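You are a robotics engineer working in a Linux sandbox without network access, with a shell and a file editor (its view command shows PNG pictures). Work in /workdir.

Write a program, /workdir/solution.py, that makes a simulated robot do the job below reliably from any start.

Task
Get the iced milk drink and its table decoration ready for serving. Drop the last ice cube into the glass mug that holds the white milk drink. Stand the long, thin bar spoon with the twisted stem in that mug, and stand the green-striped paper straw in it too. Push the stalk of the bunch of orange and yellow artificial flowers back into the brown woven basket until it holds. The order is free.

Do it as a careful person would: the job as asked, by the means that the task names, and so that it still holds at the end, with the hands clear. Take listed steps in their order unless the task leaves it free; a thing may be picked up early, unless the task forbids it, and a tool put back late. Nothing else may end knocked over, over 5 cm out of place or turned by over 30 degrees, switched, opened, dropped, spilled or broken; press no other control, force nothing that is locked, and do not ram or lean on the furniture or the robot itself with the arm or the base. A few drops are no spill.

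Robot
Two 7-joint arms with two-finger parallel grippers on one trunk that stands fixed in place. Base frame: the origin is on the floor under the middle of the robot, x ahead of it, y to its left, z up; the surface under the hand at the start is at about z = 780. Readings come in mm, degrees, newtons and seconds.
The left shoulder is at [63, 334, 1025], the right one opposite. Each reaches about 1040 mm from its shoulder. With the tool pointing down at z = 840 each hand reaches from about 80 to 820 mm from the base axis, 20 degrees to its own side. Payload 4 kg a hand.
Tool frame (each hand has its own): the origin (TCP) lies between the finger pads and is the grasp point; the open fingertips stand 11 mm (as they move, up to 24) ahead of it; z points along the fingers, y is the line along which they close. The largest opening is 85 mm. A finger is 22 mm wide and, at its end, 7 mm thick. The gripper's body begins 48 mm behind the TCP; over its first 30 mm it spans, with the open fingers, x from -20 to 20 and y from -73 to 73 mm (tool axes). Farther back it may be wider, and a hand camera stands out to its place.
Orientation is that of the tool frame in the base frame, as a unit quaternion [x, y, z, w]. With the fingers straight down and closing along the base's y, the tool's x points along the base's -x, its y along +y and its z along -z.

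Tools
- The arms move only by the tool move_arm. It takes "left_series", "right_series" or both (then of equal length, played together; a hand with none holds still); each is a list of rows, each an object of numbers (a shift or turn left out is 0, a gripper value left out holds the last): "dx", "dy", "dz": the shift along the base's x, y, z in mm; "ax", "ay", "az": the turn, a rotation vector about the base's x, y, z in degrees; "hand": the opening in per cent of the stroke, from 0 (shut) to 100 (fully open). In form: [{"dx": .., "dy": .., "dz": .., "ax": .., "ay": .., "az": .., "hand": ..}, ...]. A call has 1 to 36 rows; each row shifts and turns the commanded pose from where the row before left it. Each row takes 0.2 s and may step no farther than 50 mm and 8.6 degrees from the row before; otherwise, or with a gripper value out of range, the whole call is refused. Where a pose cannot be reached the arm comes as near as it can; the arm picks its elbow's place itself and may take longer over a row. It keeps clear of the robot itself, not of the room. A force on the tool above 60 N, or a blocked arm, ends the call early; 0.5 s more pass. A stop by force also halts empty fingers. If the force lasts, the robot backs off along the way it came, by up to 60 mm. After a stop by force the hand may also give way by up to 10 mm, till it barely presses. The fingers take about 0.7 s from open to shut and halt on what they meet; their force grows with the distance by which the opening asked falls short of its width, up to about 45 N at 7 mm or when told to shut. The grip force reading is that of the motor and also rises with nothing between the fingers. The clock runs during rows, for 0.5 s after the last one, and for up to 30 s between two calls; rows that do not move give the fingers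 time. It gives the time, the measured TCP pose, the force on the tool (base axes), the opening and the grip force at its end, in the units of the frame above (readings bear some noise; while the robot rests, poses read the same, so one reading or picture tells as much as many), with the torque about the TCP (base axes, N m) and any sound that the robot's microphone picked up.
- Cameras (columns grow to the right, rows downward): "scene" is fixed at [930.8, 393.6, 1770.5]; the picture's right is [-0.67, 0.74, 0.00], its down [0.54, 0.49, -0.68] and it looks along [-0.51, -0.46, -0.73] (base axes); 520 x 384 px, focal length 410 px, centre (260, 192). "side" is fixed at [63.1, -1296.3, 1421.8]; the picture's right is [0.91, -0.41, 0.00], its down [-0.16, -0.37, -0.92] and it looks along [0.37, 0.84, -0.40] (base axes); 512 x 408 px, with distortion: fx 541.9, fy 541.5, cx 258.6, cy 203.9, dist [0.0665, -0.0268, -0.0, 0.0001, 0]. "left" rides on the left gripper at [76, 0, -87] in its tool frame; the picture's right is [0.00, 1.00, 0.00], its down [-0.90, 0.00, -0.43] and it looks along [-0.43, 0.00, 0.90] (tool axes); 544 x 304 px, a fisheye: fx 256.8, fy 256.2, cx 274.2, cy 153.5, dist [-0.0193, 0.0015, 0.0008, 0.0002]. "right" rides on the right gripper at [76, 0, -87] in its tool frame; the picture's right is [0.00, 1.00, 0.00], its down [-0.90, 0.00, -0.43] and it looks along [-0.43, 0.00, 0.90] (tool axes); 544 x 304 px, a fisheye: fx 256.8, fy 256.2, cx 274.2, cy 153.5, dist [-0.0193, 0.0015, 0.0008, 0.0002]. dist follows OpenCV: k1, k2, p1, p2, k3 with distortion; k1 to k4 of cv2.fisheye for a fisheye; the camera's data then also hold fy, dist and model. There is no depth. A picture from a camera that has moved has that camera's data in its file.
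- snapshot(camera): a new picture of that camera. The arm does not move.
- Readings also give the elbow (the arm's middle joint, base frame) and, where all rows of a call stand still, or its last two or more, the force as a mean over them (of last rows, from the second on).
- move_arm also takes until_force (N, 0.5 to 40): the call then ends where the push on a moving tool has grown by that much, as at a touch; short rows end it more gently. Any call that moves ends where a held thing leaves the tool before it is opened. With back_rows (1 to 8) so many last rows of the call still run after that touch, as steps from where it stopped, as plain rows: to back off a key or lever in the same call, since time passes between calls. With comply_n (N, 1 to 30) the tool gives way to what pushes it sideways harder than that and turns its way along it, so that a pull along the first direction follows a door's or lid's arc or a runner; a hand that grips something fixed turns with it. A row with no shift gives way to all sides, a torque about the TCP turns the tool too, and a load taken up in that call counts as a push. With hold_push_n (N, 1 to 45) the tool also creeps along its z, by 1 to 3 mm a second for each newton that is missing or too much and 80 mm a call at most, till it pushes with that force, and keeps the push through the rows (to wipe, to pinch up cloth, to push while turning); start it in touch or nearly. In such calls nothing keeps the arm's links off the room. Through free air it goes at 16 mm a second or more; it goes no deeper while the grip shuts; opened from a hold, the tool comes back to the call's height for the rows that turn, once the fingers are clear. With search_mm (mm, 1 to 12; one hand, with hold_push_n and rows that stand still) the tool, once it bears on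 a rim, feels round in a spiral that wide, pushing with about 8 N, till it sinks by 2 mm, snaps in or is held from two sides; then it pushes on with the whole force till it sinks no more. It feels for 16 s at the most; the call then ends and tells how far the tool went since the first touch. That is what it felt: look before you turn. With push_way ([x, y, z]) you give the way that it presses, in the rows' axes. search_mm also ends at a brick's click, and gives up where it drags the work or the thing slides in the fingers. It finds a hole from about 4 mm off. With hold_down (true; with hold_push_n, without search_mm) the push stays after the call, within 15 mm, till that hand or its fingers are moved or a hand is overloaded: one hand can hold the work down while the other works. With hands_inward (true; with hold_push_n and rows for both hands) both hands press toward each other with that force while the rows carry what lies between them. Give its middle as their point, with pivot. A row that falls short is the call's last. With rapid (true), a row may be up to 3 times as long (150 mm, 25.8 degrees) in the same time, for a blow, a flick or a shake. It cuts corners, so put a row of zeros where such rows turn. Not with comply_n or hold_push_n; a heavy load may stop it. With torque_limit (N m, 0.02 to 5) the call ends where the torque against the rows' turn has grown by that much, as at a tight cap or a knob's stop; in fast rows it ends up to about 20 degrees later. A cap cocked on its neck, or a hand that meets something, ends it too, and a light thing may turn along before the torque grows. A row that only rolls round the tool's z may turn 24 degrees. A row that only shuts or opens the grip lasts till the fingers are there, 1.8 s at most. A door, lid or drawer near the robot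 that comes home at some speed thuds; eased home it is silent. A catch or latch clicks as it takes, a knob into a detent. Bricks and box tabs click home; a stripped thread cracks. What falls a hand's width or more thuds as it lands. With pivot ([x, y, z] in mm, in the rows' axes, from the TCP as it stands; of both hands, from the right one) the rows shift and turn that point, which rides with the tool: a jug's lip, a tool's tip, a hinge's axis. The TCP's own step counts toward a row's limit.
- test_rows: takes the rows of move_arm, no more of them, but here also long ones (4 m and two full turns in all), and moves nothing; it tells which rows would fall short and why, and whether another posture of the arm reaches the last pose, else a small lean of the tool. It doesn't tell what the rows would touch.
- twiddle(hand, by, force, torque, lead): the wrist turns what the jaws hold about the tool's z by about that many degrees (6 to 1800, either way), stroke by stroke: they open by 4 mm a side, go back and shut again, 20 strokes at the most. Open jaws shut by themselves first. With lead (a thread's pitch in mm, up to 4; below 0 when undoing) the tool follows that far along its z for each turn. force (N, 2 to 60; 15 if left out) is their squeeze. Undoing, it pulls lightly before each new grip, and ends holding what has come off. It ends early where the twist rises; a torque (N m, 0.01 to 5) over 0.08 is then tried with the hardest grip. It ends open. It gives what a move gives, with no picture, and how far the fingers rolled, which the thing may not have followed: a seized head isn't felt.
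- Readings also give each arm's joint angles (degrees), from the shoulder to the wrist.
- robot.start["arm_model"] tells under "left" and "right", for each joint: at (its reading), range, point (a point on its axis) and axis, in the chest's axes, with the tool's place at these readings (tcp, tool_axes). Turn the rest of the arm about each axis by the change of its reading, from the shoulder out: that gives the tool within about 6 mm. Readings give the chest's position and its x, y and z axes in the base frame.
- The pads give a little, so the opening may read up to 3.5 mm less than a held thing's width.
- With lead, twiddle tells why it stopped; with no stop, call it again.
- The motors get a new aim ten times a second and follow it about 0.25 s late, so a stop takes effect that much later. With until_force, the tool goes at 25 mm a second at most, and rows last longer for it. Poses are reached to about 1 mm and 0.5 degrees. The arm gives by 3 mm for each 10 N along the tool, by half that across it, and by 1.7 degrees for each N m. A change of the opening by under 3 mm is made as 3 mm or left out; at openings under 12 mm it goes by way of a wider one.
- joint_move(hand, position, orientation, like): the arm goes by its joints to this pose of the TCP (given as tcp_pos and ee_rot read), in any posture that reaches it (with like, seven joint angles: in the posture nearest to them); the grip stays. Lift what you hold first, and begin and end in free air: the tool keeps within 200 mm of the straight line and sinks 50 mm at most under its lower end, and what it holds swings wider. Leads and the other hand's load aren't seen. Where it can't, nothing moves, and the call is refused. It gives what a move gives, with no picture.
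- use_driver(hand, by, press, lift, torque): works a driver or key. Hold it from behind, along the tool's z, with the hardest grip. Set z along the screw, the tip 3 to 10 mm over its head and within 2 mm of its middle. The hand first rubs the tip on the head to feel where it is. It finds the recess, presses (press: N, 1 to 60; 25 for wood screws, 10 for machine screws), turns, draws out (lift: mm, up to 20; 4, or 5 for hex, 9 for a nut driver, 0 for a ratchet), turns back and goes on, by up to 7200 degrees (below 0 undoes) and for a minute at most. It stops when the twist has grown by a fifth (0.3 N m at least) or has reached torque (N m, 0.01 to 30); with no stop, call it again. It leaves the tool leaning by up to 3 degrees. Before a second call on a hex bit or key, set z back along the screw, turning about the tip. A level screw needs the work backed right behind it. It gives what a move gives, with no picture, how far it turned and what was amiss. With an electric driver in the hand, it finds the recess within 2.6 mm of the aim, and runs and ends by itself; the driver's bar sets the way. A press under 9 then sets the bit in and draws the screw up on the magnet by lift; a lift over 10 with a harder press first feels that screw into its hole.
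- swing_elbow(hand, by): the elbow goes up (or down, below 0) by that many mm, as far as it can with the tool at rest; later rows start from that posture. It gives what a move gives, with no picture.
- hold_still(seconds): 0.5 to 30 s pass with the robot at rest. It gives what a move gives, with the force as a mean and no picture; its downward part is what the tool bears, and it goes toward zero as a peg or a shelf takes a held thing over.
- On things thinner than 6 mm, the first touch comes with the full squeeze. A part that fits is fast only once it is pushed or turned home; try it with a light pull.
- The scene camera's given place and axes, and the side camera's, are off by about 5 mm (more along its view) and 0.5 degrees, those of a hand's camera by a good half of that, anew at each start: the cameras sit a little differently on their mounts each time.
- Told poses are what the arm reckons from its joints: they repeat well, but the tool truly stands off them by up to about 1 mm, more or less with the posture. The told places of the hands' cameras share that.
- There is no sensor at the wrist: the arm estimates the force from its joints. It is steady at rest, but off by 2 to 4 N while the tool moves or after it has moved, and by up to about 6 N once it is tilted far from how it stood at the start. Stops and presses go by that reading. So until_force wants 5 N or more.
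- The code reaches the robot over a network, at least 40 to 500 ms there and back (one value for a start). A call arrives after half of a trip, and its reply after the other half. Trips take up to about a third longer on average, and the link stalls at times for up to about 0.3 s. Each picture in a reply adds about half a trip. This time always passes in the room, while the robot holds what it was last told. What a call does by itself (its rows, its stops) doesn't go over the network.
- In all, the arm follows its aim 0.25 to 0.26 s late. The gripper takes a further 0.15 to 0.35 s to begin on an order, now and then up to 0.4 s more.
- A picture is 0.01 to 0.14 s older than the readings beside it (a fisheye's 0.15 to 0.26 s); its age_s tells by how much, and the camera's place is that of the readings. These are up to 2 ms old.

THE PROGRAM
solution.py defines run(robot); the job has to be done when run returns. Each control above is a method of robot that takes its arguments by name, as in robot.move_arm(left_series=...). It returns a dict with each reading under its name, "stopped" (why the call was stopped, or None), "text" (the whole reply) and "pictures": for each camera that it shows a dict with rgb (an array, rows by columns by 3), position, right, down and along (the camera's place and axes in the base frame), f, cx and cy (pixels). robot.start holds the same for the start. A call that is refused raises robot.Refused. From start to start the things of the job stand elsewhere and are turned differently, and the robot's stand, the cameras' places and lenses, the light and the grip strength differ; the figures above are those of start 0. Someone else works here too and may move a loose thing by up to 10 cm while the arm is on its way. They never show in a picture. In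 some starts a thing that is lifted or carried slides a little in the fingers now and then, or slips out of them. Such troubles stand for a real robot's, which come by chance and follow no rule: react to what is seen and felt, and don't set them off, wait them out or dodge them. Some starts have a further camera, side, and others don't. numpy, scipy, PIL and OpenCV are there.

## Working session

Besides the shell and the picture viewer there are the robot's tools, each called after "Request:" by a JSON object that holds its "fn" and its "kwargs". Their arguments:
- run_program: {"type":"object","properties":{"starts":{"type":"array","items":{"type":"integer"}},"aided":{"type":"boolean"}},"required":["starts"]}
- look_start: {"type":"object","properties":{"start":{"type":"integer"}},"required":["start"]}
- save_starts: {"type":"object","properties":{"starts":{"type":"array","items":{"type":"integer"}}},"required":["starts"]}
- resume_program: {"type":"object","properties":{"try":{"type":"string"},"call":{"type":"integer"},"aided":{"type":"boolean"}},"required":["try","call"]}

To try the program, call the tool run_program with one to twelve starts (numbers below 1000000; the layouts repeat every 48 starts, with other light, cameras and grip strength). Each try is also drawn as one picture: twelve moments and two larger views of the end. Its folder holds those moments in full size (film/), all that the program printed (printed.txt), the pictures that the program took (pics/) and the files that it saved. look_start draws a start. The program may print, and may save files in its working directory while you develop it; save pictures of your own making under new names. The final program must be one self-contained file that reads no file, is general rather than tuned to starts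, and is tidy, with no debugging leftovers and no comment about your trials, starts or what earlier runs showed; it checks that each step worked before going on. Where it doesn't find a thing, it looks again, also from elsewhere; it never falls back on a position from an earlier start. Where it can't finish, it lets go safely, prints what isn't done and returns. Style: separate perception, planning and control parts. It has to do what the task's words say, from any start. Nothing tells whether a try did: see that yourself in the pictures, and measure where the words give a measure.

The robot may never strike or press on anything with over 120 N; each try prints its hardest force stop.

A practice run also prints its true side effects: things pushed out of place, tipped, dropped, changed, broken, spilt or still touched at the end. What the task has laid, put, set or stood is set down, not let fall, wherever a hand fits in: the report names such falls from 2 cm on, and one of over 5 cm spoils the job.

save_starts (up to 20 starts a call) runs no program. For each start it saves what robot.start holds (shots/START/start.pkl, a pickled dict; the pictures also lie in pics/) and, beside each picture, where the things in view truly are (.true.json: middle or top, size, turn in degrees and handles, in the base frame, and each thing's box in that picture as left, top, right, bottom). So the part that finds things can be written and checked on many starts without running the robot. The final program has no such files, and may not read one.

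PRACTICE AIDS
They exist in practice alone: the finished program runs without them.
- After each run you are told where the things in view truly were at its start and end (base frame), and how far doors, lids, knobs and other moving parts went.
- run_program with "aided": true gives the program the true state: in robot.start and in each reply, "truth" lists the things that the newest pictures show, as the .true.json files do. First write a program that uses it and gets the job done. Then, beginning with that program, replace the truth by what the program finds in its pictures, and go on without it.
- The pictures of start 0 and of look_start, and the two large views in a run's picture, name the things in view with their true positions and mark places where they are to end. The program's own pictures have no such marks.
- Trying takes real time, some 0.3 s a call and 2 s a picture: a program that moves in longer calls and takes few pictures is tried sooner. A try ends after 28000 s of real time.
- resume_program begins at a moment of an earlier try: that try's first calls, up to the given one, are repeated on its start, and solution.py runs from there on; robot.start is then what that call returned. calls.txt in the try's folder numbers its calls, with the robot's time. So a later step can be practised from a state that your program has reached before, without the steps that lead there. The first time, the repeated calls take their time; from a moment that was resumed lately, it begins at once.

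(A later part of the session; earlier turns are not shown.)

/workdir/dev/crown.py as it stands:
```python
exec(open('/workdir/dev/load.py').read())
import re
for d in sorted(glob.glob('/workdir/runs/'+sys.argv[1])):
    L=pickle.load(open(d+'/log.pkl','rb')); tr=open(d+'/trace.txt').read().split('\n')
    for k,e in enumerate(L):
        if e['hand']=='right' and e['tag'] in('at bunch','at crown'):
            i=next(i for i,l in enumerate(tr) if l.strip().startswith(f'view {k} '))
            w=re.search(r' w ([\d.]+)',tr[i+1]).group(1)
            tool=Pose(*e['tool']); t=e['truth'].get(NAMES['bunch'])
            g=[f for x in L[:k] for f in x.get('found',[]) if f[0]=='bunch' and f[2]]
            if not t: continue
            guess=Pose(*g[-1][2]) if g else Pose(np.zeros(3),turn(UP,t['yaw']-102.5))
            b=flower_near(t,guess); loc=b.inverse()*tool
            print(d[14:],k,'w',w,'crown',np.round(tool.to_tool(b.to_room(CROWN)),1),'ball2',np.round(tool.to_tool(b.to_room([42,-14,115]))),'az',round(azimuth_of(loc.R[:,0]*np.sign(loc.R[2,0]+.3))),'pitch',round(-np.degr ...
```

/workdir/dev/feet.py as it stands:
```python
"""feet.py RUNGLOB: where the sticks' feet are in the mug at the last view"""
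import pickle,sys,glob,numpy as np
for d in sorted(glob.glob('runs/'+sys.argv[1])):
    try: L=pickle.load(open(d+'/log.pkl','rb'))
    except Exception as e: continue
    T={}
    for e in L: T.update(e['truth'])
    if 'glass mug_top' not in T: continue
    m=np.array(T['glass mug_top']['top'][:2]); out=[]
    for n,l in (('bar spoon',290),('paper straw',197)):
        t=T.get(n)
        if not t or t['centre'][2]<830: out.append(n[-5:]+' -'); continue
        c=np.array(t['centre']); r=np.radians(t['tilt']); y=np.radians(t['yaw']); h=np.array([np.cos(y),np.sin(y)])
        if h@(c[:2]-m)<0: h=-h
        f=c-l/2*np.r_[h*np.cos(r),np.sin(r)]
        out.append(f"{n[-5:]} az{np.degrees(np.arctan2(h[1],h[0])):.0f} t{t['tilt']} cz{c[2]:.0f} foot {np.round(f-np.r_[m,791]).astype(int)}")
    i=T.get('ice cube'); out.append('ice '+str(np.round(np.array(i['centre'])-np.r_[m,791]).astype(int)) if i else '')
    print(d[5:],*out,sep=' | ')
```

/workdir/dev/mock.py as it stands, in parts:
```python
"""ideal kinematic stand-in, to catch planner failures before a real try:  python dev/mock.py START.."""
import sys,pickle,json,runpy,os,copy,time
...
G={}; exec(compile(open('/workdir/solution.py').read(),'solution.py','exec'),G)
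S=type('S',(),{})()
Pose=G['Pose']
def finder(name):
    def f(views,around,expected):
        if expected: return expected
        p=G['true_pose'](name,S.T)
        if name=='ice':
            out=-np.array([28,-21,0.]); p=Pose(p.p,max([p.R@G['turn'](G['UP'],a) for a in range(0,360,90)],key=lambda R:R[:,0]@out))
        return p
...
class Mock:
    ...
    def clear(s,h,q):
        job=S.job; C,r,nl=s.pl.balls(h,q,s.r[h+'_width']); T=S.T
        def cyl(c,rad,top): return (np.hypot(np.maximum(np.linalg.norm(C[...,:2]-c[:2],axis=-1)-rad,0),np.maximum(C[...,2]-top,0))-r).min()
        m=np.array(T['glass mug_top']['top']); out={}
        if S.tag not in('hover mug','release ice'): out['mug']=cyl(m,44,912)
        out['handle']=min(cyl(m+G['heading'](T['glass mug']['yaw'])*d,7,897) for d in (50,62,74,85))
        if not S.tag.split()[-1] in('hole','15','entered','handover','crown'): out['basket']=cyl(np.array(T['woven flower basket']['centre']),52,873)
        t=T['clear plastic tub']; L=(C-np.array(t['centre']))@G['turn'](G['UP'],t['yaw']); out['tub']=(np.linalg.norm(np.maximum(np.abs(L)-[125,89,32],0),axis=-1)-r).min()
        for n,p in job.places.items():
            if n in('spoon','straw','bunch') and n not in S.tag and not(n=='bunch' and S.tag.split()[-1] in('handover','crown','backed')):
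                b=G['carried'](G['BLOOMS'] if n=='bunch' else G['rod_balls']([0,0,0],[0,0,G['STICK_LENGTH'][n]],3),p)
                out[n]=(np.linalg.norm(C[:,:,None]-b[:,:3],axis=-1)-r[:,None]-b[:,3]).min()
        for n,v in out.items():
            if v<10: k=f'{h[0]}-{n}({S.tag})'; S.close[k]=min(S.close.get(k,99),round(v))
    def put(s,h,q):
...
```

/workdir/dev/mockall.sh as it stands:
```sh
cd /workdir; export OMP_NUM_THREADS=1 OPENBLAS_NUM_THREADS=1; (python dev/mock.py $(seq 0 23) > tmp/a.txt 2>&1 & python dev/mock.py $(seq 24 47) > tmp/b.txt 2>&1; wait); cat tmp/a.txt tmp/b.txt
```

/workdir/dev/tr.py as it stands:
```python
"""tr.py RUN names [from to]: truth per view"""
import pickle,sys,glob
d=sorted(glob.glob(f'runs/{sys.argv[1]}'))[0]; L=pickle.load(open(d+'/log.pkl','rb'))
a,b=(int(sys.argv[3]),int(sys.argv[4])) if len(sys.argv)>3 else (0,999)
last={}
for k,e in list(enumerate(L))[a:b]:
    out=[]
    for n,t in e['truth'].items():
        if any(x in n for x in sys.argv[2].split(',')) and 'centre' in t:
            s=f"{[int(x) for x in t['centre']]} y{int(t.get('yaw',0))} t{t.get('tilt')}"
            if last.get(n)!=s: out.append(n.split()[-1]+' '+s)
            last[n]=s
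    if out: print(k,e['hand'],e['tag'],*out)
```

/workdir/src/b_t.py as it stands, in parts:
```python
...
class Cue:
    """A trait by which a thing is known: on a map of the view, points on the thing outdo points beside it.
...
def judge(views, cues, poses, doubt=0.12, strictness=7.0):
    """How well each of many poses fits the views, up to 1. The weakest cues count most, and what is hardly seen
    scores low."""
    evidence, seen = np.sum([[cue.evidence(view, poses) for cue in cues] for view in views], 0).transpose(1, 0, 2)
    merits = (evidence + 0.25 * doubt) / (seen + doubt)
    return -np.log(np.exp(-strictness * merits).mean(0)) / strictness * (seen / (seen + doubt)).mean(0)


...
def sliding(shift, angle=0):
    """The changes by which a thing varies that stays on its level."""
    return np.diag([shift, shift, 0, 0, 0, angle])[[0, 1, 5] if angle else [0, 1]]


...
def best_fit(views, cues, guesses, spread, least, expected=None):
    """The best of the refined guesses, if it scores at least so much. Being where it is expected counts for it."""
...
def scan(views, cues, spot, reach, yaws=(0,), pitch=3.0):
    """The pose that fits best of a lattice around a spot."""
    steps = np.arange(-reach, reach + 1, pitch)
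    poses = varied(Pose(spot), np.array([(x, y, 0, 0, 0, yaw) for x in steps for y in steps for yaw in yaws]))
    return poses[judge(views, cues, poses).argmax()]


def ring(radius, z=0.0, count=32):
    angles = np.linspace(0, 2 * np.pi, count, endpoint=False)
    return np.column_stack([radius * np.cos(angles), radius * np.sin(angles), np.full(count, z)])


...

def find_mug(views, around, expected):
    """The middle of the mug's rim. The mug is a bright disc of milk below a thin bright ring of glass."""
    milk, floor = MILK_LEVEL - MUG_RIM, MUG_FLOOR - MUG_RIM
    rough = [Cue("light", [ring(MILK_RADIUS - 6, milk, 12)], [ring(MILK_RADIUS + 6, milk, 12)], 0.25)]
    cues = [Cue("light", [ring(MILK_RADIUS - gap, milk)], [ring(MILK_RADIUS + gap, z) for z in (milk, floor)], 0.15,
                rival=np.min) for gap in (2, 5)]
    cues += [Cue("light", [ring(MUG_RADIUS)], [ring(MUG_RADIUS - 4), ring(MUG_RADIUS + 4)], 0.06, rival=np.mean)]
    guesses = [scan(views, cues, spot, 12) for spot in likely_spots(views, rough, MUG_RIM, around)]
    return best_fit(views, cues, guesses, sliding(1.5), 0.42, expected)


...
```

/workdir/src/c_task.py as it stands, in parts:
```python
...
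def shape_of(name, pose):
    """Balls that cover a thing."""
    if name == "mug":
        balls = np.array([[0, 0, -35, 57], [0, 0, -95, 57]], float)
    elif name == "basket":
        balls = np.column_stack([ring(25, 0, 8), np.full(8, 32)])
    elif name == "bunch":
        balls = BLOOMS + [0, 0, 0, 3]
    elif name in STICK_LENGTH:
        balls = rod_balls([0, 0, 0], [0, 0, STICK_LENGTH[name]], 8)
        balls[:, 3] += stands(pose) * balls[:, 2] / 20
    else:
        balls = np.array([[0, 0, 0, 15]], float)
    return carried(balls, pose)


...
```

```bash
cd /workdir && python - <<'E'
p='src/b_t.py'; s=open(p).read()
s=s.replace('''def find_mug(views, around, expected):
    """The middle of the mug's rim. The mug is a bright disc of milk below a thin bright ring of glass."""
''','''def handle_direction(views, mug):
    """The turn of the mug, if the views show its handle: a faint bar of glass with a dark spot at its bend."""
    bar, bend = np.linspace([54, 0, -19], [84, 0, -26], 8), np.linspace([79, 0, -23], [86, 0, -30], 4)
    cues = [Cue(name, [part], [part + [0, aside, 0] for aside in (-15, 15)], scale)
            for name, part, scale in (("thin", bar, 0.04), ("dark", bend, 0.15))]
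    found = scan(views, cues, mug.p, 0, range(0, 360, 3))
    return len(views) > 1 and best_fit(views, cues, [found], sliding(0.5, 1), 0.22)


def find_mug(views, around, expected):
    """The middle of the mug's rim, x toward the handle. It is a bright disc of milk below a thin bright ring."""
''').replace('''    return best_fit(views, cues, guesses, sliding(1.5), 0.42, expected)
''','''    mug = best_fit(views, cues, guesses, sliding(1.5), 0.42, expected)
    fits = best_fit.fits  # DEV
    mug = mug and Pose(mug.p, (with_handle(views, mug) or expected or mug).R)
    best_fit.fits = fits  # DEV
    return mug
''').replace('def handle_direction(','def with_handle(').replace('"""The turn of the mug, if the views show its handle: a faint bar of glass with a dark spot at its bend."""','"""The mug turned to its handle, if several views show that: a faint bar of glass with a dark spot at its bend."""').replace('''    found = scan(views, cues, mug.p, 0, range(0, 360, 3))
    return len(views) > 1 and best_fit(views, cues, [found], sliding(0.5, 1), 0.22)
''','''    found = scan(views, cues, mug.p, 0, range(0, 360, 3))
    return found if len(views) > 1 and judge(views, cues, found[None])[0] > 0.19 else None
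''').replace('''    mug = best_fit(views, cues, guesses, sliding(1.5), 0.42, expected)
    fits = best_fit.fits  # DEV
    mug = mug and Pose(mug.p, (with_handle(views, mug) or expected or mug).R)
    best_fit.fits = fits  # DEV
    return mug
''','''    mug = best_fit(views, cues, guesses, sliding(1.5), 0.42, expected)
    return mug and Pose(mug.p, (with_handle(views, mug) or expected or mug).R)
''')
open(p,'w').write(s)
p='src/c_task.py'; s=open(p).read()
s=s.replace("balls = np.array([[0, 0, -35, 57], [0, 0, -95, 57]], float)","balls = np.array([[0, 0, -35, 57], [0, 0, -95, 57], [72, 0, -35, 24], [72, 0, -70, 24]], float)")
open(p,'w').write(s)
p='dev/mock.py'; s=open(p).read()
s=s.replace("        if name=='ice':\n","        if name=='mug': p=Pose(p.p,G['turn'](G['UP'],S.T['glass mug']['yaw']))\n        if name=='ice':\n")
s=s.replace("if v<10: k=","if v<(4 if n=='tub' else 8): k=")
open(p,'w').write(s)
E
dev/b.sh dev && time bash dev/mockall.sh | sed -E 's/ice[0-9]+ mug[0-9]+ //; s/mug[0-9]+@[0-9]+ //g' | grep -E "\{|:|\[|^s3[45]"
```

```text
s3 bun73 bas19 bun97 spo108 str22 {'r-basket(near ice)': 8}
s17 bun75 bas18 bun113 spo74 str24 {'r-basket(near ice)': 1, 'r-basket(at ice)': 2, 'r-basket(shut ice)': 6}
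s18 bun9 bas17 bun93 spo10 str15 {'r-basket(near ice)': -1, 'r-basket(at ice)': 2, 'r-basket(shut ice)': 4}
s21 bun65 bas19 bun88 spo9 str9 {'r-basket(near ice)': 6}
s24 bun71 bas18 bun143 spo22 str11 {'r-basket(near ice)': 2, 'r-basket(at ice)': 3, 'r-basket(shut ice)': 7}
s32 bun44 bas18 bun46 spo41 str17 {'r-tub(near straw)': 3, 'r-tub(at straw)': 3}
s34 bun75 bas46 bun74 spo61 str141 {'r-bunch(near straw)': 4, 'r-bunch(at straw)': 4}
s35 bun75 bas32 bun62 spo15 str130 {'r-basket(near ice)': -2, 'r-basket(at ice)': -2, 'r-handle(near straw)': 6, 'r-handle(at straw)': 6}
s39 bun125 bas18 bun57 spo22 str148 {'r-bunch(near straw)': 6}
s47 bun62 bas103 bun13 spo82 str39 {'r-bunch(near spoon)': 6}
real	4m17.179s
user	8m20.953s
sys	0m4.824s
```

Request:
{"fn": "run_program", "kwargs": {"starts": [100,102,143,104,105,106,107,108], "aided": true}}

```text
start 100: the program ran to its end; ended at 563 s after 327 calls; force stops 0; side effects: none; picture: runs/051_start100/film.png
truly, at the start (base frame, mm): ice cube middle [822.0, -274.0, 796.0], turned 143.0 degrees; glass mug middle [375.0, 53.0, 846.0], turned -80.0 degrees; bar spoon middle [443.0, -215.0, 784.0], turned 0.0 degrees; glass mug top [371.0, 76.0, 791.0], turned -80.0 degrees; paper straw middle [449.0, -339.0, 783.0], turned -110.0 degrees; woven flower basket middle [867.0, -129.0, 826.0], turned -172.0 degrees; artificial flower bunch middle [478.0, 304.0, 836.0], turned -138.0 degrees
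truly, at the end (base frame, mm): ice cube middle [357.0, 91.0, 835.0], turned -126.0 degrees; glass mug middle [375.0, 53.0, 846.0], turned -80.0 degrees; bar spoon middle [364.0, 116.0, 916.0], turned -80.0 degrees; glass mug top [371.0, 76.0, 791.0], turned -80.0 degrees; paper straw middle [351.0, 93.0, 881.0], turned 92.0 degrees; woven flower basket middle [859.0, -122.0, 826.0], turned -176.0 degrees
truly, parts that move: golden syrup bottle flip lid turns from 0 (shut) to 150 (open) degrees: -0 at the start, -0 to -0 on the way, -0 at the end; dial turns from 0 (shut) to 355 (open) degrees: 0 at the start, 0 to 0 on the way, 0 at the end; kitchen scale tare button slides from 0 (shut) to 2 (open) mm: -0 at the start, -0 to -0 on the way, -0 at the end
bunch: the fingers stand at 36 mm and do not hold the bunch
The drink and its decoration are ready.

start 102: the program ran to its end; ended at 509 s after 317 calls; force stops 0; side effects: none; picture: runs/051_start102/film.png
truly, at the start (base frame, mm): ice cube middle [822.0, -274.0, 796.0], turned 143.0 degrees; glass mug middle [378.0, 41.0, 846.0], turned -157.0 degrees; bar spoon middle [381.0, -379.0, 784.0], turned -54.0 degrees; glass mug top [400.0, 50.0, 791.0], turned -157.0 degrees; paper straw middle [496.0, -140.0, 783.0], turned 118.0 degrees; woven flower basket middle [865.0, -102.0, 826.0], turned 176.0 degrees; artificial flower bunch middle [478.0, 304.0, 836.0], turned -138.0 degrees; spoon middle [670.0, -320.0, 789.0], turned -4.0 degrees
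truly, at the end (base frame, mm): ice cube middle [393.0, 69.0, 835.0], turned -173.0 degrees; glass mug middle [378.0, 41.0, 846.0], turned -157.0 degrees; bar spoon middle [395.0, 90.0, 916.0], turned -85.0 degrees; glass mug top [400.0, 50.0, 791.0], turned -157.0 degrees; paper straw middle [394.0, 62.0, 881.0], turned -52.0 degrees; woven flower basket middle [859.0, -95.0, 826.0], turned 176.0 degrees
truly, parts that move: dial turns from 0 (shut) to 355 (open) degrees: 0 at the start, 0 to 0 on the way, 0 at the end; golden syrup bottle flip lid turns from 0 (shut) to 150 (open) degrees: -0 at the start, -0 to -0 on the way, -0 at the end; kitchen scale tare button slides from 0 (shut) to 2 (open) mm: -0 at the start, -0 to -0 on the way, -0 at the end
straw: the fingers stand at 14 mm and do not hold the straw
The drink and its decoration are ready.

start 143: the program ran to its end; ended at 517 s after 289 calls; force stops 0; side effects: none; picture: runs/051_start143/film.png
truly, at the start (base frame, mm): ice cube middle [772.0, -274.0, 796.0], turned 143.0 degrees; glass mug middle [381.0, 91.0, 846.0], turned 111.0 degrees; bar spoon middle [359.0, -195.0, 784.0], turned -102.0 degrees; glass mug top [390.0, 69.0, 791.0], turned 111.0 degrees; paper straw middle [445.0, -345.0, 783.0], turned 85.0 degrees; woven flower basket middle [523.0, -142.0, 826.0], turned 22.0 degrees; artificial flower bunch middle [428.0, 304.0, 836.0], turned -138.0 degrees; spoon middle [620.0, -320.0, 789.0], turned -4.0 degrees; clear plastic tub middle [650.0, 100.0, 812.0], turned -88.0 degrees
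truly, at the end (base frame, mm): ice cube middle [372.0, 76.0, 835.0], turned 154.0 degrees; glass mug middle [381.0, 91.0, 846.0], turned 111.0 degrees; bar spoon middle [387.0, 109.0, 917.0], turned -86.0 degrees; glass mug top [390.0, 69.0, 791.0], turned 111.0 degrees; paper straw middle [400.0, 90.0, 880.0], turned -76.0 degrees; woven flower basket middle [518.0, -139.0, 826.0], turned 23.0 degrees; dial middle [590.0, -590.0, 828.0], turned to 0.0 degrees (shut 0.0, open 355.0); kitchen timer middle [590.0, -590.0, 797.0], turned -90.0 degrees
truly, parts that move: dial turns from 0 (shut) to 355 (open) degrees: 0 at the start, 0 to 0 on the way, 0 at the end; golden syrup bottle flip lid turns from 0 (shut) to 150 (open) degrees: -0 at the start, -0 to -0 on the way, -0 at the end; kitchen scale tare button slides from 0 (shut) to 2 (open) mm: -0 at the start, -0 to -0 on the way, -0 at the end
ice: the ice has been moved
The drink and its decoration are ready.

start 104: the program ran to its end; ended at 581 s after 326 calls; force stops 0; side effects: none; picture: runs/051_start104/film.png
truly, at the start (base frame, mm): ice cube middle [772.0, -324.0, 796.0], turned 143.0 degrees; glass mug middle [333.0, -4.0, 846.0], turned 93.0 degrees; bar spoon middle [376.0, -302.0, 784.0], turned 43.0 degrees; glass mug top [334.0, -28.0, 791.0], turned 93.0 degrees; paper straw middle [481.0, -146.0, 783.0], turned -163.0 degrees; woven flower basket middle [657.0, -208.0, 826.0], turned 86.0 degrees; clear plastic tub middle [650.0, 50.0, 812.0], turned -88.0 degrees; coconut jelly middle [649.0, 50.0, 790.0]; artificial flower bunch middle [428.0, 254.0, 836.0], turned -138.0 degrees; spoon middle [620.0, -370.0, 789.0], turned -4.0 degrees; teaspoon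 middle [590.0, -540.0, 787.0], turned 5.0 degrees; serving spoon middle [650.0, -435.0, 791.0], turned 3.0 degrees
truly, at the end (base frame, mm): ice cube middle [394.0, -23.0, 792.0], turned -141.0 degrees; glass mug middle [333.0, -5.0, 846.0], turned 93.0 degrees; bar spoon middle [326.0, 11.0, 917.0], turned -75.0 degrees; glass mug top [334.0, -28.0, 791.0], turned 93.0 degrees; paper straw middle [320.0, -12.0, 879.0], turned 95.0 degrees; woven flower basket middle [641.0, -202.0, 826.0], turned 84.0 degrees; dial middle [590.0, -640.0, 828.0], turned to 0.0 degrees (shut 0.0, open 355.0)
truly, parts that move: dial turns from 0 (shut) to 355 (open) degrees: 0 at the start, 0 to 0 on the way, 0 at the end; golden syrup bottle flip lid turns from 0 (shut) to 150 (open) degrees: -0 at the start, -0 to -0 on the way, -0 at the end; kitchen scale tare button slides from 0 (shut) to 2 (open) mm: -0 at the start, -0 to -0 on the way, -0 at the end
ice: the right hand was stopped (right hand): the held thing left the tool; the commanded pose is now the measured one
ice: the right arm finds no way to where it is needed
ice: the right arm finds no way to where it is needed
ice: the right arm finds no way to where it is needed
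ice: the right arm finds no way to where it is needed
ice: the right arm finds no way to where it is needed
ice: the right arm finds no way to where it is needed
bunch: the bunch has slipped out of the left hand
Not done: drop the ice cube into the mug

start 105: the program ran to its end; ended at 1275 s after 700 calls; force stops 0; side effects: none; picture: runs/051_start105/film.png
truly, at the start (base frame, mm): ice cube middle [872.0, -275.0, 796.0], turned 143.0 degrees; glass mug middle [465.0, 50.0, 846.0], turned -50.0 degrees; bar spoon middle [437.0, -293.0, 784.0], turned -97.0 degrees; glass mug top [450.0, 68.0, 791.0], turned -50.0 degrees; paper straw middle [590.0, -85.0, 783.0], turned 77.0 degrees; woven flower basket middle [939.0, -119.0, 826.0], turned -139.0 degrees; artificial flower bunch middle [528.0, 304.0, 836.0], turned -138.0 degrees
truly, at the end (base frame, mm): ice cube middle [872.0, -275.0, 796.0], turned 143.0 degrees; glass mug middle [465.0, 50.0, 846.0], turned -50.0 degrees; bar spoon middle [448.0, 108.0, 917.0], turned -89.0 degrees; glass mug top [450.0, 68.0, 791.0], turned -50.0 degrees; paper straw middle [460.0, 91.0, 881.0], turned -75.0 degrees; woven flower basket middle [938.0, -122.0, 826.0], turned -144.0 degrees; artificial flower bunch middle [477.0, 487.0, 831.0], turned -8.0 degrees
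truly, parts that move: golden syrup bottle flip lid turns from 0 (shut) to 150 (open) degrees: -0 at the start, -0 to -0 on the way, -0 at the end; dial turns from 0 (shut) to 355 (open) degrees: 0 at the start, 0 to 0 on the way, 0 at the end
ice: the right arm finds no way to where it is needed
ice: the right arm finds no way to where it is needed
ice: the right arm finds no way to where it is needed
ice: the right arm finds no way to where it is needed
ice: the right arm finds no way to where it is needed
ice: the right arm finds no way to where it is needed
ice: the right arm finds no way to where it is needed
bunch: the bunch has slipped out of the left hand
bunch: the fingers stand at 38 mm and do not hold the bunch
bunch: the fingers stand at 0 mm and do not hold the bunch
bunch: the fingers stand at 0 mm and do not hold the bunch
bunch: the fingers stand at 38 mm and do not hold the bunch
bunch: the fingers stand at 36 mm and do not hold the bunch
bunch: the fingers stand at 38 mm and do not hold the bunch
bunch: the left hand was stopped (left hand): the held thing left the tool; the commanded pose is now the measured one
bunch: the bunch has turned between the fingers
bunch: the bunch has turned between the fingers
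bunch: the bunch has turned between the fingers
spoon: the spoon has slipped out of the right hand
Not done: drop the ice cube into the mug; push the flowers into the basket

start 106: the program ran to its end; ended at 854 s after 524 calls; force stops 0; side effects: none; picture: runs/051_start106/film.png
truly, at the start (base frame, mm): ice cube middle [872.0, -325.0, 796.0], turned 143.0 degrees; glass mug middle [437.0, -73.0, 846.0], turned -142.0 degrees; bar spoon middle [426.0, -318.0, 784.0], turned -69.0 degrees; glass mug top [456.0, -58.0, 791.0], turned -142.0 degrees; paper straw middle [571.0, -227.0, 783.0], turned -106.0 degrees; woven flower basket middle [798.0, -163.0, 826.0], turned -14.0 degrees; artificial flower bunch middle [528.0, 254.0, 836.0], turned -138.0 degrees
truly, at the end (base frame, mm): ice cube middle [443.0, -44.0, 835.0], turned 149.0 degrees; glass mug middle [437.0, -73.0, 846.0], turned -142.0 degrees; bar spoon middle [460.0, -18.0, 916.0], turned -99.0 degrees; glass mug top [456.0, -58.0, 791.0], turned -142.0 degrees; paper straw middle [461.0, -42.0, 881.0], turned -69.0 degrees; woven flower basket middle [795.0, -161.0, 826.0], turned -13.0 degrees
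truly, parts that move: golden syrup bottle flip lid turns from 0 (shut) to 150 (open) degrees: -0 at the start, -0 to -0 on the way, -0 at the end; dial turns from 0 (shut) to 355 (open) degrees: 0 at the start, 0 to 0 on the way, 0 at the end; kitchen scale tare button slides from 0 (shut) to 2 (open) mm: -0 at the start, -0 to -0 on the way, -0 at the end
bunch: the fingers stand at 34 mm and do not hold the bunch
bunch: the fingers stand at 34 mm and do not hold the bunch
bunch: the fingers stand at 38 mm and do not hold the bunch
bunch: the left arm finds no way to where it is needed
bunch: the left arm finds no way to where it is needed
bunch: the left arm finds no way to where it is needed
bunch: the left arm finds no way to where it is needed
bunch: the left arm finds no way to where it is needed
bunch: the left arm finds no way to where it is needed
spoon: the fingers stand at 0 mm and do not hold the spoon
Not done: push the flowers into the basket

start 107: the program ran to its end; ended at 1567 s after 982 calls; force stops 0; side effects: none; picture: runs/051_start107/film.png
truly, at the start (base frame, mm): ice cube middle [822.0, -274.0, 796.0], turned 143.0 degrees; glass mug middle [389.0, 177.0, 846.0], turned 5.0 degrees; bar spoon middle [339.0, -130.0, 784.0], turned 73.0 degrees; glass mug top [365.0, 175.0, 791.0], turned 5.0 degrees; paper straw middle [525.0, -195.0, 783.0], turned 77.0 degrees; woven flower basket middle [842.0, -125.0, 826.0], turned -179.0 degrees; artificial flower bunch middle [478.0, 304.0, 836.0], turned -138.0 degrees
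truly, at the end (base frame, mm): ice cube middle [357.0, 197.0, 834.0], turned 173.0 degrees; glass mug middle [389.0, 177.0, 846.0], turned 5.0 degrees; bar spoon middle [353.0, 214.0, 916.0], turned -73.0 degrees; glass mug top [365.0, 175.0, 791.0], turned 5.0 degrees; paper straw middle [362.0, 189.0, 881.0], turned -51.0 degrees; woven flower basket middle [847.0, -126.0, 826.0], turned -177.0 degrees; artificial flower bunch middle [490.0, 317.0, 836.0], turned -104.0 degrees
truly, parts that move: golden syrup bottle flip lid turns from 0 (shut) to 150 (open) degrees: -0 at the start, -0 to -0 on the way, -0 at the end; dial turns from 0 (shut) to 355 (open) degrees: 0 at the start, 0 to 0 on the way, 0 at the end; kitchen scale tare button slides from 0 (shut) to 2 (open) mm: -0 at the start, -0 to -0 on the way, -0 at the end
bunch: the fingers stand at 34 mm and do not hold the bunch
bunch: the fingers stand at 34 mm and do not hold the bunch
bunch: the fingers stand at 35 mm and do not hold the bunch
bunch: the fingers stand at 35 mm and do not hold the bunch
bunch: the fingers stand at 35 mm and do not hold the bunch
bunch: the fingers stand at 35 mm and do not hold the bunch
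bunch: the fingers stand at 35 mm and do not hold the bunch
bunch: the fingers stand at 35 mm and do not hold the bunch
bunch: the right hand falls short of where it is sent
bunch: the fingers stand at 35 mm and do not hold the bunch
bunch: the fingers stand at 35 mm and do not hold the bunch
bunch: the fingers stand at 35 mm and do not hold the bunch
bunch: the fingers stand at 35 mm and do not hold the bunch
bunch: the fingers stand at 35 mm and do not hold the bunch
bunch: the fingers stand at 35 mm and do not hold the bunch
bunch: the fingers stand at 35 mm and do not hold the bunch
bunch: the fingers stand at 35 mm and do not hold the bunch
bunch: the fingers stand at 35 mm and do not hold the bunch
bunch: the fingers stand at 35 mm and do not hold the bunch
bunch: the fingers stand at 35 mm and do not hold the bunch
bunch: the fingers stand at 35 mm and do not hold the bunch
straw: the fingers stand at 14 mm and do not hold the straw
Not done: push the flowers into the basket

start 108: the program ran to its end; ended at 553 s after 297 calls; force stops 0; side effects: none; picture: runs/051_start108/film.png
truly, at the start (base frame, mm): ice cube middle [772.0, -324.0, 796.0], turned 143.0 degrees; glass mug middle [379.0, 24.0, 846.0], turned -47.0 degrees; bar spoon middle [282.0, -324.0, 784.0], turned 84.0 degrees; glass mug top [363.0, 41.0, 791.0], turned -47.0 degrees; paper straw middle [501.0, -254.0, 783.0], turned -40.0 degrees; woven flower basket middle [695.0, -193.0, 826.0], turned -94.0 degrees; artificial flower bunch middle [428.0, 254.0, 836.0], turned -138.0 degrees; clear plastic tub middle [650.0, 50.0, 812.0], turned -88.0 degrees; coconut jelly middle [649.0, 50.0, 790.0]
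truly, at the end (base frame, mm): ice cube middle [359.0, 61.0, 835.0], turned -170.0 degrees; glass mug middle [379.0, 24.0, 846.0], turned -47.0 degrees; bar spoon middle [358.0, 81.0, 917.0], turned -84.0 degrees; glass mug top [363.0, 41.0, 791.0], turned -47.0 degrees; paper straw middle [371.0, 61.0, 879.0], turned -76.0 degrees; woven flower basket middle [695.0, -192.0, 826.0], turned -93.0 degrees; dial middle [590.0, -640.0, 828.0], turned to 0.0 degrees (shut 0.0, open 355.0)
truly, parts that move: dial turns from 0 (shut) to 355 (open) degrees: 0 at the start, 0 to 0 on the way, 0 at the end; golden syrup bottle flip lid turns from 0 (shut) to 150 (open) degrees: -0 at the start, -0 to -0 on the way, -0 at the end; kitchen scale tare button slides from 0 (shut) to 2 (open) mm: -0 at the start, -0 to -0 on the way, -0 at the end
ice: the ice has been moved
The drink and its decoration are ready.
```

```bash
cd /workdir && python dev/feet.py '051*'; python dev/crown.py '051*'
```

```text
051_start100 | spoon az100 t61 cz916 foot [  5 -29  -2] | straw az92 t69 cz881 foot [-19 -18  -2] | ice [-14  15  44]
051_start102 | spoon az95 t61 cz916 foot [  1 -30  -2] | straw az128 t80 cz881 foot [ 5 -1 -7] | ice [-7 19 44]
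051_start104 | spoon az105 t61 cz917 foot [ 10 -29  -1] | straw az95 t74 cz879 foot [-12 -11  -7] | ice [60  5  1]
051_start105 | spoon az91 t61 cz917 foot [ -1 -30  -1] | straw az105 t70 cz881 foot [ 19 -10  -3] | ice [ 422 -343    5]
051_start106 | spoon az81 t61 cz916 foot [ -7 -29  -2] | straw az111 t65 cz881 foot [ 20 -23   1] | ice [-13  14  44]
051_start107 | spoon az107 t61 cz916 foot [  9 -28  -2] | straw az129 t74 cz881 foot [14 -7 -5] | ice [-8 22 43]
051_start108 | spoon az96 t61 cz917 foot [  2 -30  -1] | straw az104 t73 cz879 foot [15 -8 -6] | ice [-4 20 44]
051_start143 | spoon az94 t61 cz917 foot [  2 -30  -1] | straw az104 t73 cz880 foot [17 -7 -5] | ice [-18   7  44]
051_start100 29 w 35.6 crown [-2.3 -5.9 18.4] ball2 [-23. -30.  33.] az -112 pitch 44 x 858
051_start100 32 w 23.2 crown [-1.3 -3.5 21.2] ball2 [-21. -28.  36.] az -110 pitch 45 x 857
051_start102 29 w 23.6 crown [-1.6 -4.3 18.9] ball2 [-22. -29.  33.] az -113 pitch 44 x 856
051_start104 38 w 20.0 crown [-5.3 -0.  17.7] ball2 [-22.  18.  43.] az 125 pitch 85 x 647
051_start105 29 w 38.0 crown [-0.9 -4.2 21.4] ball2 [-30. -24.  23.] az -140 pitch 35 x 919
051_start105 32 w 0.0 crown [-1.3 -3.6 23.9] ball2 [-30. -24.  25.] az -139 pitch 34 x 916
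051_start105 35 w 0.0 crown [-2.3 -0.1 33.4] ball2 [-31. -21.  35.] az -139 pitch 35 x 915
051_start105 53 w 37.6 crown [-1.6 -4.  21.3] ball2 [-32. -21.  21.] az -150 pitch 36 x 924
051_start105 56 w 36.3 crown [-2.5 -3.6 23.5] ball2 [-33. -21.  23.] az -149 pitch 36 x 921
051_start105 59 w 38.0 crown [-1.6 -4.4 19.8] ball2 [-32. -21.  20.] az -151 pitch 36 x 921
051_start106 29 w 34.4 crown [-1.5 -3.  17.6] ball2 [-16. -28.  38.] az -94 pitch 45 x 796
051_start106 32 w 34.0 crown [-0.7 -3.2 19. ] ball2 [-19. -28.  36.] az -95 pitch 34 x 794
051_start106 35 w 37.6 crown [-2.1 -2.8 14.7] ball2 [-16. -28.  35.] az -92 pitch 45 x 796
051_start107 29 w 34.3 crown [ 0.8 -8.5 20.1] ball2 [-20. -32.  36.] az -103 pitch 32 x 838
051_start107 32 w 34.3 crown [ 0.7 -6.2 21.8] ball2 [-19. -30.  38.] az -100 pitch 33 x 835
051_start107 35 w 34.8 crown [ 1.4 -7.5 16.8] ball2 [-19. -31.  33.] az -102 pitch 32 x 837
051_start107 51 w 35.3 crown [ 0.6 -5.3 20.3] ball2 [-21. -30.  33.] az -109 pitch 34 x 832
051_start107 54 w 35.3 crown [ 0.6 -6.7 23.9] ball2 [-21. -31.  36.] az -110 pitch 34 x 831
051_start107 57 w 35.3 crown [ 0.5 -6.8 18.3] ball2 [-22. -31.  31.] az -111 pitch 33 x 833
051_start107 73 w 35.3 crown [-0.2 -5.6 22.7] ball2 [-22. -30.  35.] az -110 pitch 34 x 836
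051_start107 76 w 35.3 crown [-0.1 -4.5 24. ] ball2 [-21. -29.  37.] az -108 pitch 35 x 834
051_start107 93 w 35.3 crown [ 0.  -4.4 20.7] ball2 [-21. -29.  33.] az -108 pitch 35 x 836
051_start107 96 w 35.3 crown [ 0.1 -4.  22.3] ball2 [-21. -29.  35.] az -108 pitch 35 x 835
051_start107 99 w 35.3 crown [-0.  -6.7 17. ] ball2 [-22. -31.  30.] az -109 pitch 35 x 838
051_start107 115 w 35.3 crown [-0.4 -5.1 20.4] ball2 [-22. -30.  33.] az -109 pitch 35 x 838
051_start107 118 w 35.3 crown [-1.  -5.3 23.3] ball2 [-23. -30.  36.] az -109 pitch 35 x 837
051_start107 121 w 35.3 crown [-0.4 -6.4 19.3] ball2 [-23. -30.  32.] az -111 pitch 33 x 838
051_start107 137 w 35.3 crown [-0.1 -6.7 20.7] ball2 [-22. -31.  33.] az -110 pitch 34 x 839
051_start107 140 w 35.3 crown [-0.6 -6.4 23.2] ball2 [-22. -31.  36.] az -110 pitch 34 x 838
051_start107 143 w 35.3 crown [ 0.  -6.8 18.7] ball2 [-22. -31.  31.] az -110 pitch 34 x 840
051_start107 159 w 35.3 crown [-1.  -6.7 20.3] ball2 [-23. -31.  33.] az -110 pitch 35 x 842
051_start107 162 w 35.3 crown [-1.3 -5.1 22.8] ball2 [-23. -30.  35.] az -108 pitch 35 x 839
051_start107 165 w 35.3 crown [-1.8 -6.3 19.5] ball2 [-24. -31.  32.] az -111 pitch 34 x 841
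051_start108 31 w 19.7 crown [-2.9 -0.  16.7] ball2 [-33.  11.  32.] az 141 pitch 70 x 682
051_start143 31 w 19.8 crown [ 3.1  1.1 18.3] ball2 [26. -7. 43.] az -32 pitch 89 x 516
```

```bash
cd /workdir && python dev/tr.py 051_start106 bunch,basket | cut -c1-130; grep -E "FOUND bunch|TROUBLE|short|ranked left" runs/051_start106/trace.txt | sed -n '12,40p' | cut -c1-150; echo; python dev/tr.py 051_start105 bunch | cut -c1-130;  grep -E "FOUND (bunch|ice)|TROUBLE|short|followed" runs/051_start105/trace.txt | cut -c1-120 | uniq
```

```text
0 left survey basket [798, -163, 826] y-14 t0 bunch [528, 254, 836] y-138 t55
20 left shut bunch bunch [529, 254, 837] y-138 t55
21 left up bunch bunch [528, 255, 1038] y-138 t55
23 left hover hole bunch [783, -165, 1040] y-98 t13
24 left slit 15 bunch [795, -188, 940] y-99 t13
25 left entered basket [797, -165, 826] y-13 t0 bunch [792, -183, 907] y-99 t13
26 left handover basket [796, -163, 826] y-13 t0 bunch [787, -176, 911] y-98 t7
27 right hover bunch basket [795, -162, 826] y-13 t0 bunch [788, -178, 911] y-98 t11
28 right near bunch bunch [789, -178, 911] y-98 t11
29 right at bunch bunch [788, -178, 911] y-98 t11
30 right hover bunch basket [794, -161, 826] y-13 t0 bunch [789, -179, 911] y-93 t11
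33 right hover bunch bunch [789, -179, 911] y-91 t11
35 right at bunch bunch [789, -180, 911] y-91 t11
36 left put back basket [795, -161, 826] y-13 t0 bunch [490, 110, 835] y125 t140
    short 0.1 [-1.7, -0.5, 0.4]
    FOUND bunch [ 797. -185.  935.] err [ 0.1 -0.   0.5] scores 0.88
    FOUND bunch [ 797. -184.  933.] err [-1.6  1.9 -0.6] scores 0.87
    FOUND bunch [ 798. -185.  934.] err [-0.1  0.4  0.1] scores 0.87
    FOUND bunch [ 798. -184.  931.] err [-0.6  3.6 -2.1] scores 0.85
    FOUND bunch [ 798. -185.  934.] err [ 0.2  0.7 -0.4] scores 0.87
    FOUND bunch [ 798. -185.  933.] err [-0.2  1.3 -1. ] scores 0.87
    TROUBLE the fingers stand at 38 mm and do not hold the bunch
    ranked left 12 [(7, 46), (7, 46), (7, 47), (7, 47)]
    ranked left 96 [(1, 7), (1, 7), (12, 9), (39, 9)]
    ranked left 84 [(62, 7), (62, 8), (50, 8), (74, 8)]
    NOTFOUND bunch None true [490. 110. 835.] scores 0.55
    ranked left 96 [(62, 3), (74, 4), (62, 5), (74, 5)]
    ranked left 84 [(25, 8), (25, 8), (2, 11), (63, 11)]
    NOTFOUND bunch None true [490. 110. 835.] scores 0.56
    ranked left 96 [(74, 4), (74, 5), (1, 6), (1, 6)]
    ranked left 84 [(13, 8), (13, 8), (1, 8), (13, 8)]
    NOTFOUND bunch None true [490. 110. 835.] scores 0.57
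    ranked left 96 [(24, 8), (24, 8), (39, 10), (39, 12)]
    ranked left 84 [(3, 14), (3, 14), (3, 15), (3, 16)]
    NOTFOUND bunch None true [490. 110. 835.] scores 0.00
    ranked left 96 [(63, 3), (63, 4), (63, 5), (25, 9)]
    ranked left 84 [(61, 7), (61, 7), (49, 10), (49, 10)]
    NOTFOUND bunch None true [490. 110. 835.] scores 0.60
    ranked left 96 [(86, 11), (86, 11), (74, 12), (74, 12)]
    ranked left 84 [(75, 11), (75, 11), (2, 11), (74, 11)]
    NOTFOUND bunch None true [490. 110. 835.] scores 0.51
    ranked left 96 [(87, 7), (72, 10), (3, 11), (75, 11)]
    ranked left 84 [(26, 9), (26, 9), (14, 9), (14, 9)]

0 left survey bunch [528, 304, 836] y-138 t55
11 left shut bunch bunch [527, 304, 836] y-138 t55
12 left up bunch bunch [521, 305, 825] y-137 t55
18 left shut bunch bunch [519, 306, 824] y-136 t55
19 left up bunch bunch [519, 306, 1025] y-136 t55
21 left hover hole bunch [924, -129, 1038] y-66 t10
22 right inspect bunch [367, 484, 1139] y-59 t75
23 left hover hole bunch [921, -128, 1039] y-66 t10
24 left slit 15 bunch [942, -147, 938] y-66 t10
25 left entered bunch [938, -144, 905] y-66 t10
26 left handover bunch [932, -138, 909] y-65 t4
28 right near bunch bunch [933, -138, 909] y-65 t4
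29 right at bunch bunch [932, -138, 910] y-65 t4
30 right hover bunch bunch [932, -138, 910] y-65 t3
32 right at bunch bunch [932, -137, 910] y-65 t3
33 right hover bunch bunch [936, -134, 909] y-63 t5
36 left put back bunch [520, 305, 825] y-128 t55
37 left inspect bunch [523, 306, 825] y-133 t55
43 left up bunch bunch [522, 305, 1022] y-134 t59
45 left hover hole bunch [926, -132, 1038] y-59 t14
46 right inspect bunch [367, 485, 1133] y-55 t79
47 left hover hole bunch [925, -130, 1037] y-59 t14
48 left slit 15 bunch [946, -149, 937] y-59 t14
49 left entered bunch [942, -145, 904] y-59 t14
50 left handover bunch [937, -139, 908] y-59 t8
51 right hover bunch bunch [936, -139, 908] y-59 t8
52 right near bunch bunch [936, -139, 907] y-59 t8
53 right at bunch bunch [936, -139, 908] y-59 t7
54 right hover bunch bunch [935, -138, 908] y-60 t6
55 right near bunch bunch [935, -139, 908] y-60 t6
56 right at bunch bunch [935, -138, 908] y-60 t6
57 right hover bunch bunch [935, -138, 908] y-60 t5
58 right near bunch bunch [934, -138, 908] y-60 t5
59 right at bunch bunch [935, -137, 909] y-60 t4
60 left put back bunch [521, 305, 825] y-133 t56
61 left inspect bunch [522, 306, 825] y-133 t55
66 left shut bunch bunch [521, 306, 825] y-133 t55
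67 left up bunch bunch [520, 306, 1025] y-133 t55
69 left hover hole bunch [924, -129, 1038] y-59 t12
70 left inspect bunch [479, 471, 831] y16 t63
74 left at bunch bunch [475, 475, 831] y15 t63
75 left shut bunch bunch [475, 476, 831] y17 t63
76 left up bunch bunch [474, 476, 1030] y15 t64
78 left hover hole bunch [925, -106, 1044] y-174 t12
79 right inspect bunch [368, 503, 1148] y-97 t83
81 left hover hole bunch [927, -111, 1044] y-176 t18
82 left put back bunch [473, 476, 831] y5 t62
83 left inspect bunch [481, 482, 831] y11 t63
87 left at bunch bunch [482, 483, 831] y12 t63
88 left shut bunch bunch [480, 482, 831] y11 t63
89 left up bunch bunch [480, 482, 1032] y12 t63
91 left hover hole bunch [921, -106, 1042] y-175 t17
92 left put back bunch [478, 483, 834] y5 t65
93 left inspect bunch [478, 483, 831] y1 t63
97 left at bunch bunch [479, 483, 831] y2 t63
98 left shut bunch bunch [478, 483, 831] y2 t63
99 left up bunch bunch [478, 483, 1032] y2 t63
101 left hover hole bunch [919, -106, 1041] y-168 t14
102 right inspect bunch [363, 503, 1154] y-97 t83
104 left hover hole bunch [924, -108, 1042] y-175 t23
105 left put back bunch [476, 486, 833] y-7 t64
106 right hover spoon bunch [477, 487, 831] y-8 t63
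    FOUND ice [ 870. -274.  796.] err [-1.9  0.8  0. ] scores 0.49 0.33 0.26 0.22 -0.33 -0.35
    FOUND bunch [541. 284. 847.] err [0.3 0.1 1.3] scores 0.89
    TROUBLE the right arm finds no way to where it is needed
    FOUND bunch [541. 285. 849.] err [0.2 0.7 2.7] scores 0.88
    FOUND bunch [546. 282. 851.] err [ 3.8 -3.4  4.7] scores 0.82
    TROUBLE the bunch has slipped out of the left hand
    FOUND bunch [520. 282. 837.] err [-1.2  0.2  0.7] scores 0.89
    FOUND bunch [519. 282. 834.] err [-1.8  0.9 -0.9] scores 0.91
    FOUND bunch [519. 280. 836.] err [-2.1 -0.7  1.2] scores 0.87
    followed 0.9533333333333334
    followed 0.7466666666666667
    followed 0.7133333333333334
    followed 0.74
    short 0.2 [3.2, 2.8, -2.6]
    FOUND bunch [ 938. -140.  934.] err [-2.4  0.5  1.1] scores 0.83
    FOUND bunch [ 938. -141.  934.] err [-3.7  0.1  0.8] scores 0.80
    FOUND bunch [ 937. -139.  935.] err [-2.7  1.6  0.3] scores 0.83
    FOUND bunch [ 937. -140.  934.] err [-2.7  1.2  0.1] scores 0.81
    FOUND bunch [ 941. -136.  935.] err [-3.8  0.3  1.5] scores 0.83
    FOUND bunch [ 942. -136.  934.] err [-2.8  0.3  1.1] scores 0.81
[329.9] rows right 10 {'until_force': 12} p [915.3, -144.0, 995.2] q [-2, 78, 16, 2, -66, 73, 59] F [-1.3, -3.2, 0.6] w 
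    TROUBLE the fingers stand at 0 mm and do not hold the bunch
    FOUND bunch [524. 282. 836.] err [-1.2 -0.3  0.5] scores 0.89
    FOUND bunch [524. 282. 835.] err [-1.1  0.1 -0.4] scores 0.91
    FOUND bunch [524. 281. 834.] err [-1.  -0.9  0. ] scores 0.86
    followed 0.47333333333333333
    followed 0.52
    followed 0.4866666666666667
    short 1.1 [2.2, 0.5, 1.8]
    FOUND bunch [ 943. -142.  933.] err [-2.6 -1.   1.4] scores 0.85
    FOUND bunch [ 943. -142.  932.] err [-2.6 -0.6  1.8] scores 0.82
    FOUND bunch [ 941. -141.  934.] err [-2.8 -0.7  1.8] scores 0.85
    FOUND bunch [ 942. -142.  933.] err [-3.  -0.7  1.6] scores 0.82
    FOUND bunch [ 940. -139.  934.] err [-3.7  0.6  1.8] scores 0.84
    FOUND bunch [ 941. -140.  934.] err [-2.8 -0.3  1.7] scores 0.82
    TROUBLE the fingers stand at 38 mm and do not hold the bunch
    FOUND bunch [522. 283. 836.] err [-1.5  0.6 -0.1] scores 0.89
    FOUND bunch [522. 283. 834.] err [-1.5  0.3 -1.2] scores 0.91
    FOUND bunch [522. 281. 833.] err [-2.  -0.4 -0.6] scores 0.87
    followed 0.8866666666666667
    followed 0.7733333333333333
    TROUBLE the left hand was stopped (left hand): the held thing left the tool; the commanded pose is now the measured 
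    FOUND bunch [461. 493. 840.] err [-4.   2.  -0.5] scores 0.70
    FOUND bunch [463. 493. 843.] err [-3.4  2.   1.9] scores 0.79
    FOUND bunch [461. 495. 850.] err [-5.6  5.   6. ] BIG scores 0.77
    followed 0.8133333333333334
    followed 0.44
    followed 0.16666666666666666
    TROUBLE the bunch has turned between the fingers
    FOUND bunch [467. 505. 842.] err [-3.7  2.8  0.4] scores 0.78
    FOUND bunch [467. 505. 841.] err [-3.4  2.4 -0.8] scores 0.78
    FOUND bunch [466. 507. 848.] err [-5.2  5.5  4.5] BIG scores 0.78
    followed 0.88
    followed 0.16666666666666666
    TROUBLE the bunch has turned between the fingers
    FOUND bunch [468. 508. 843.] err [-3.   2.8  0.7] scores 0.77
    FOUND bunch [468. 508. 842.] err [-2.9  2.9 -0.1] scores 0.76
    FOUND bunch [467. 511. 848.] err [-3.8  6.8  4.4] BIG scores 0.78
    followed 0.9
    followed 0.7666666666666667
    followed 0.12
    TROUBLE the bunch has turned between the fingers
    TROUBLE the spoon has slipped out of the right hand
```

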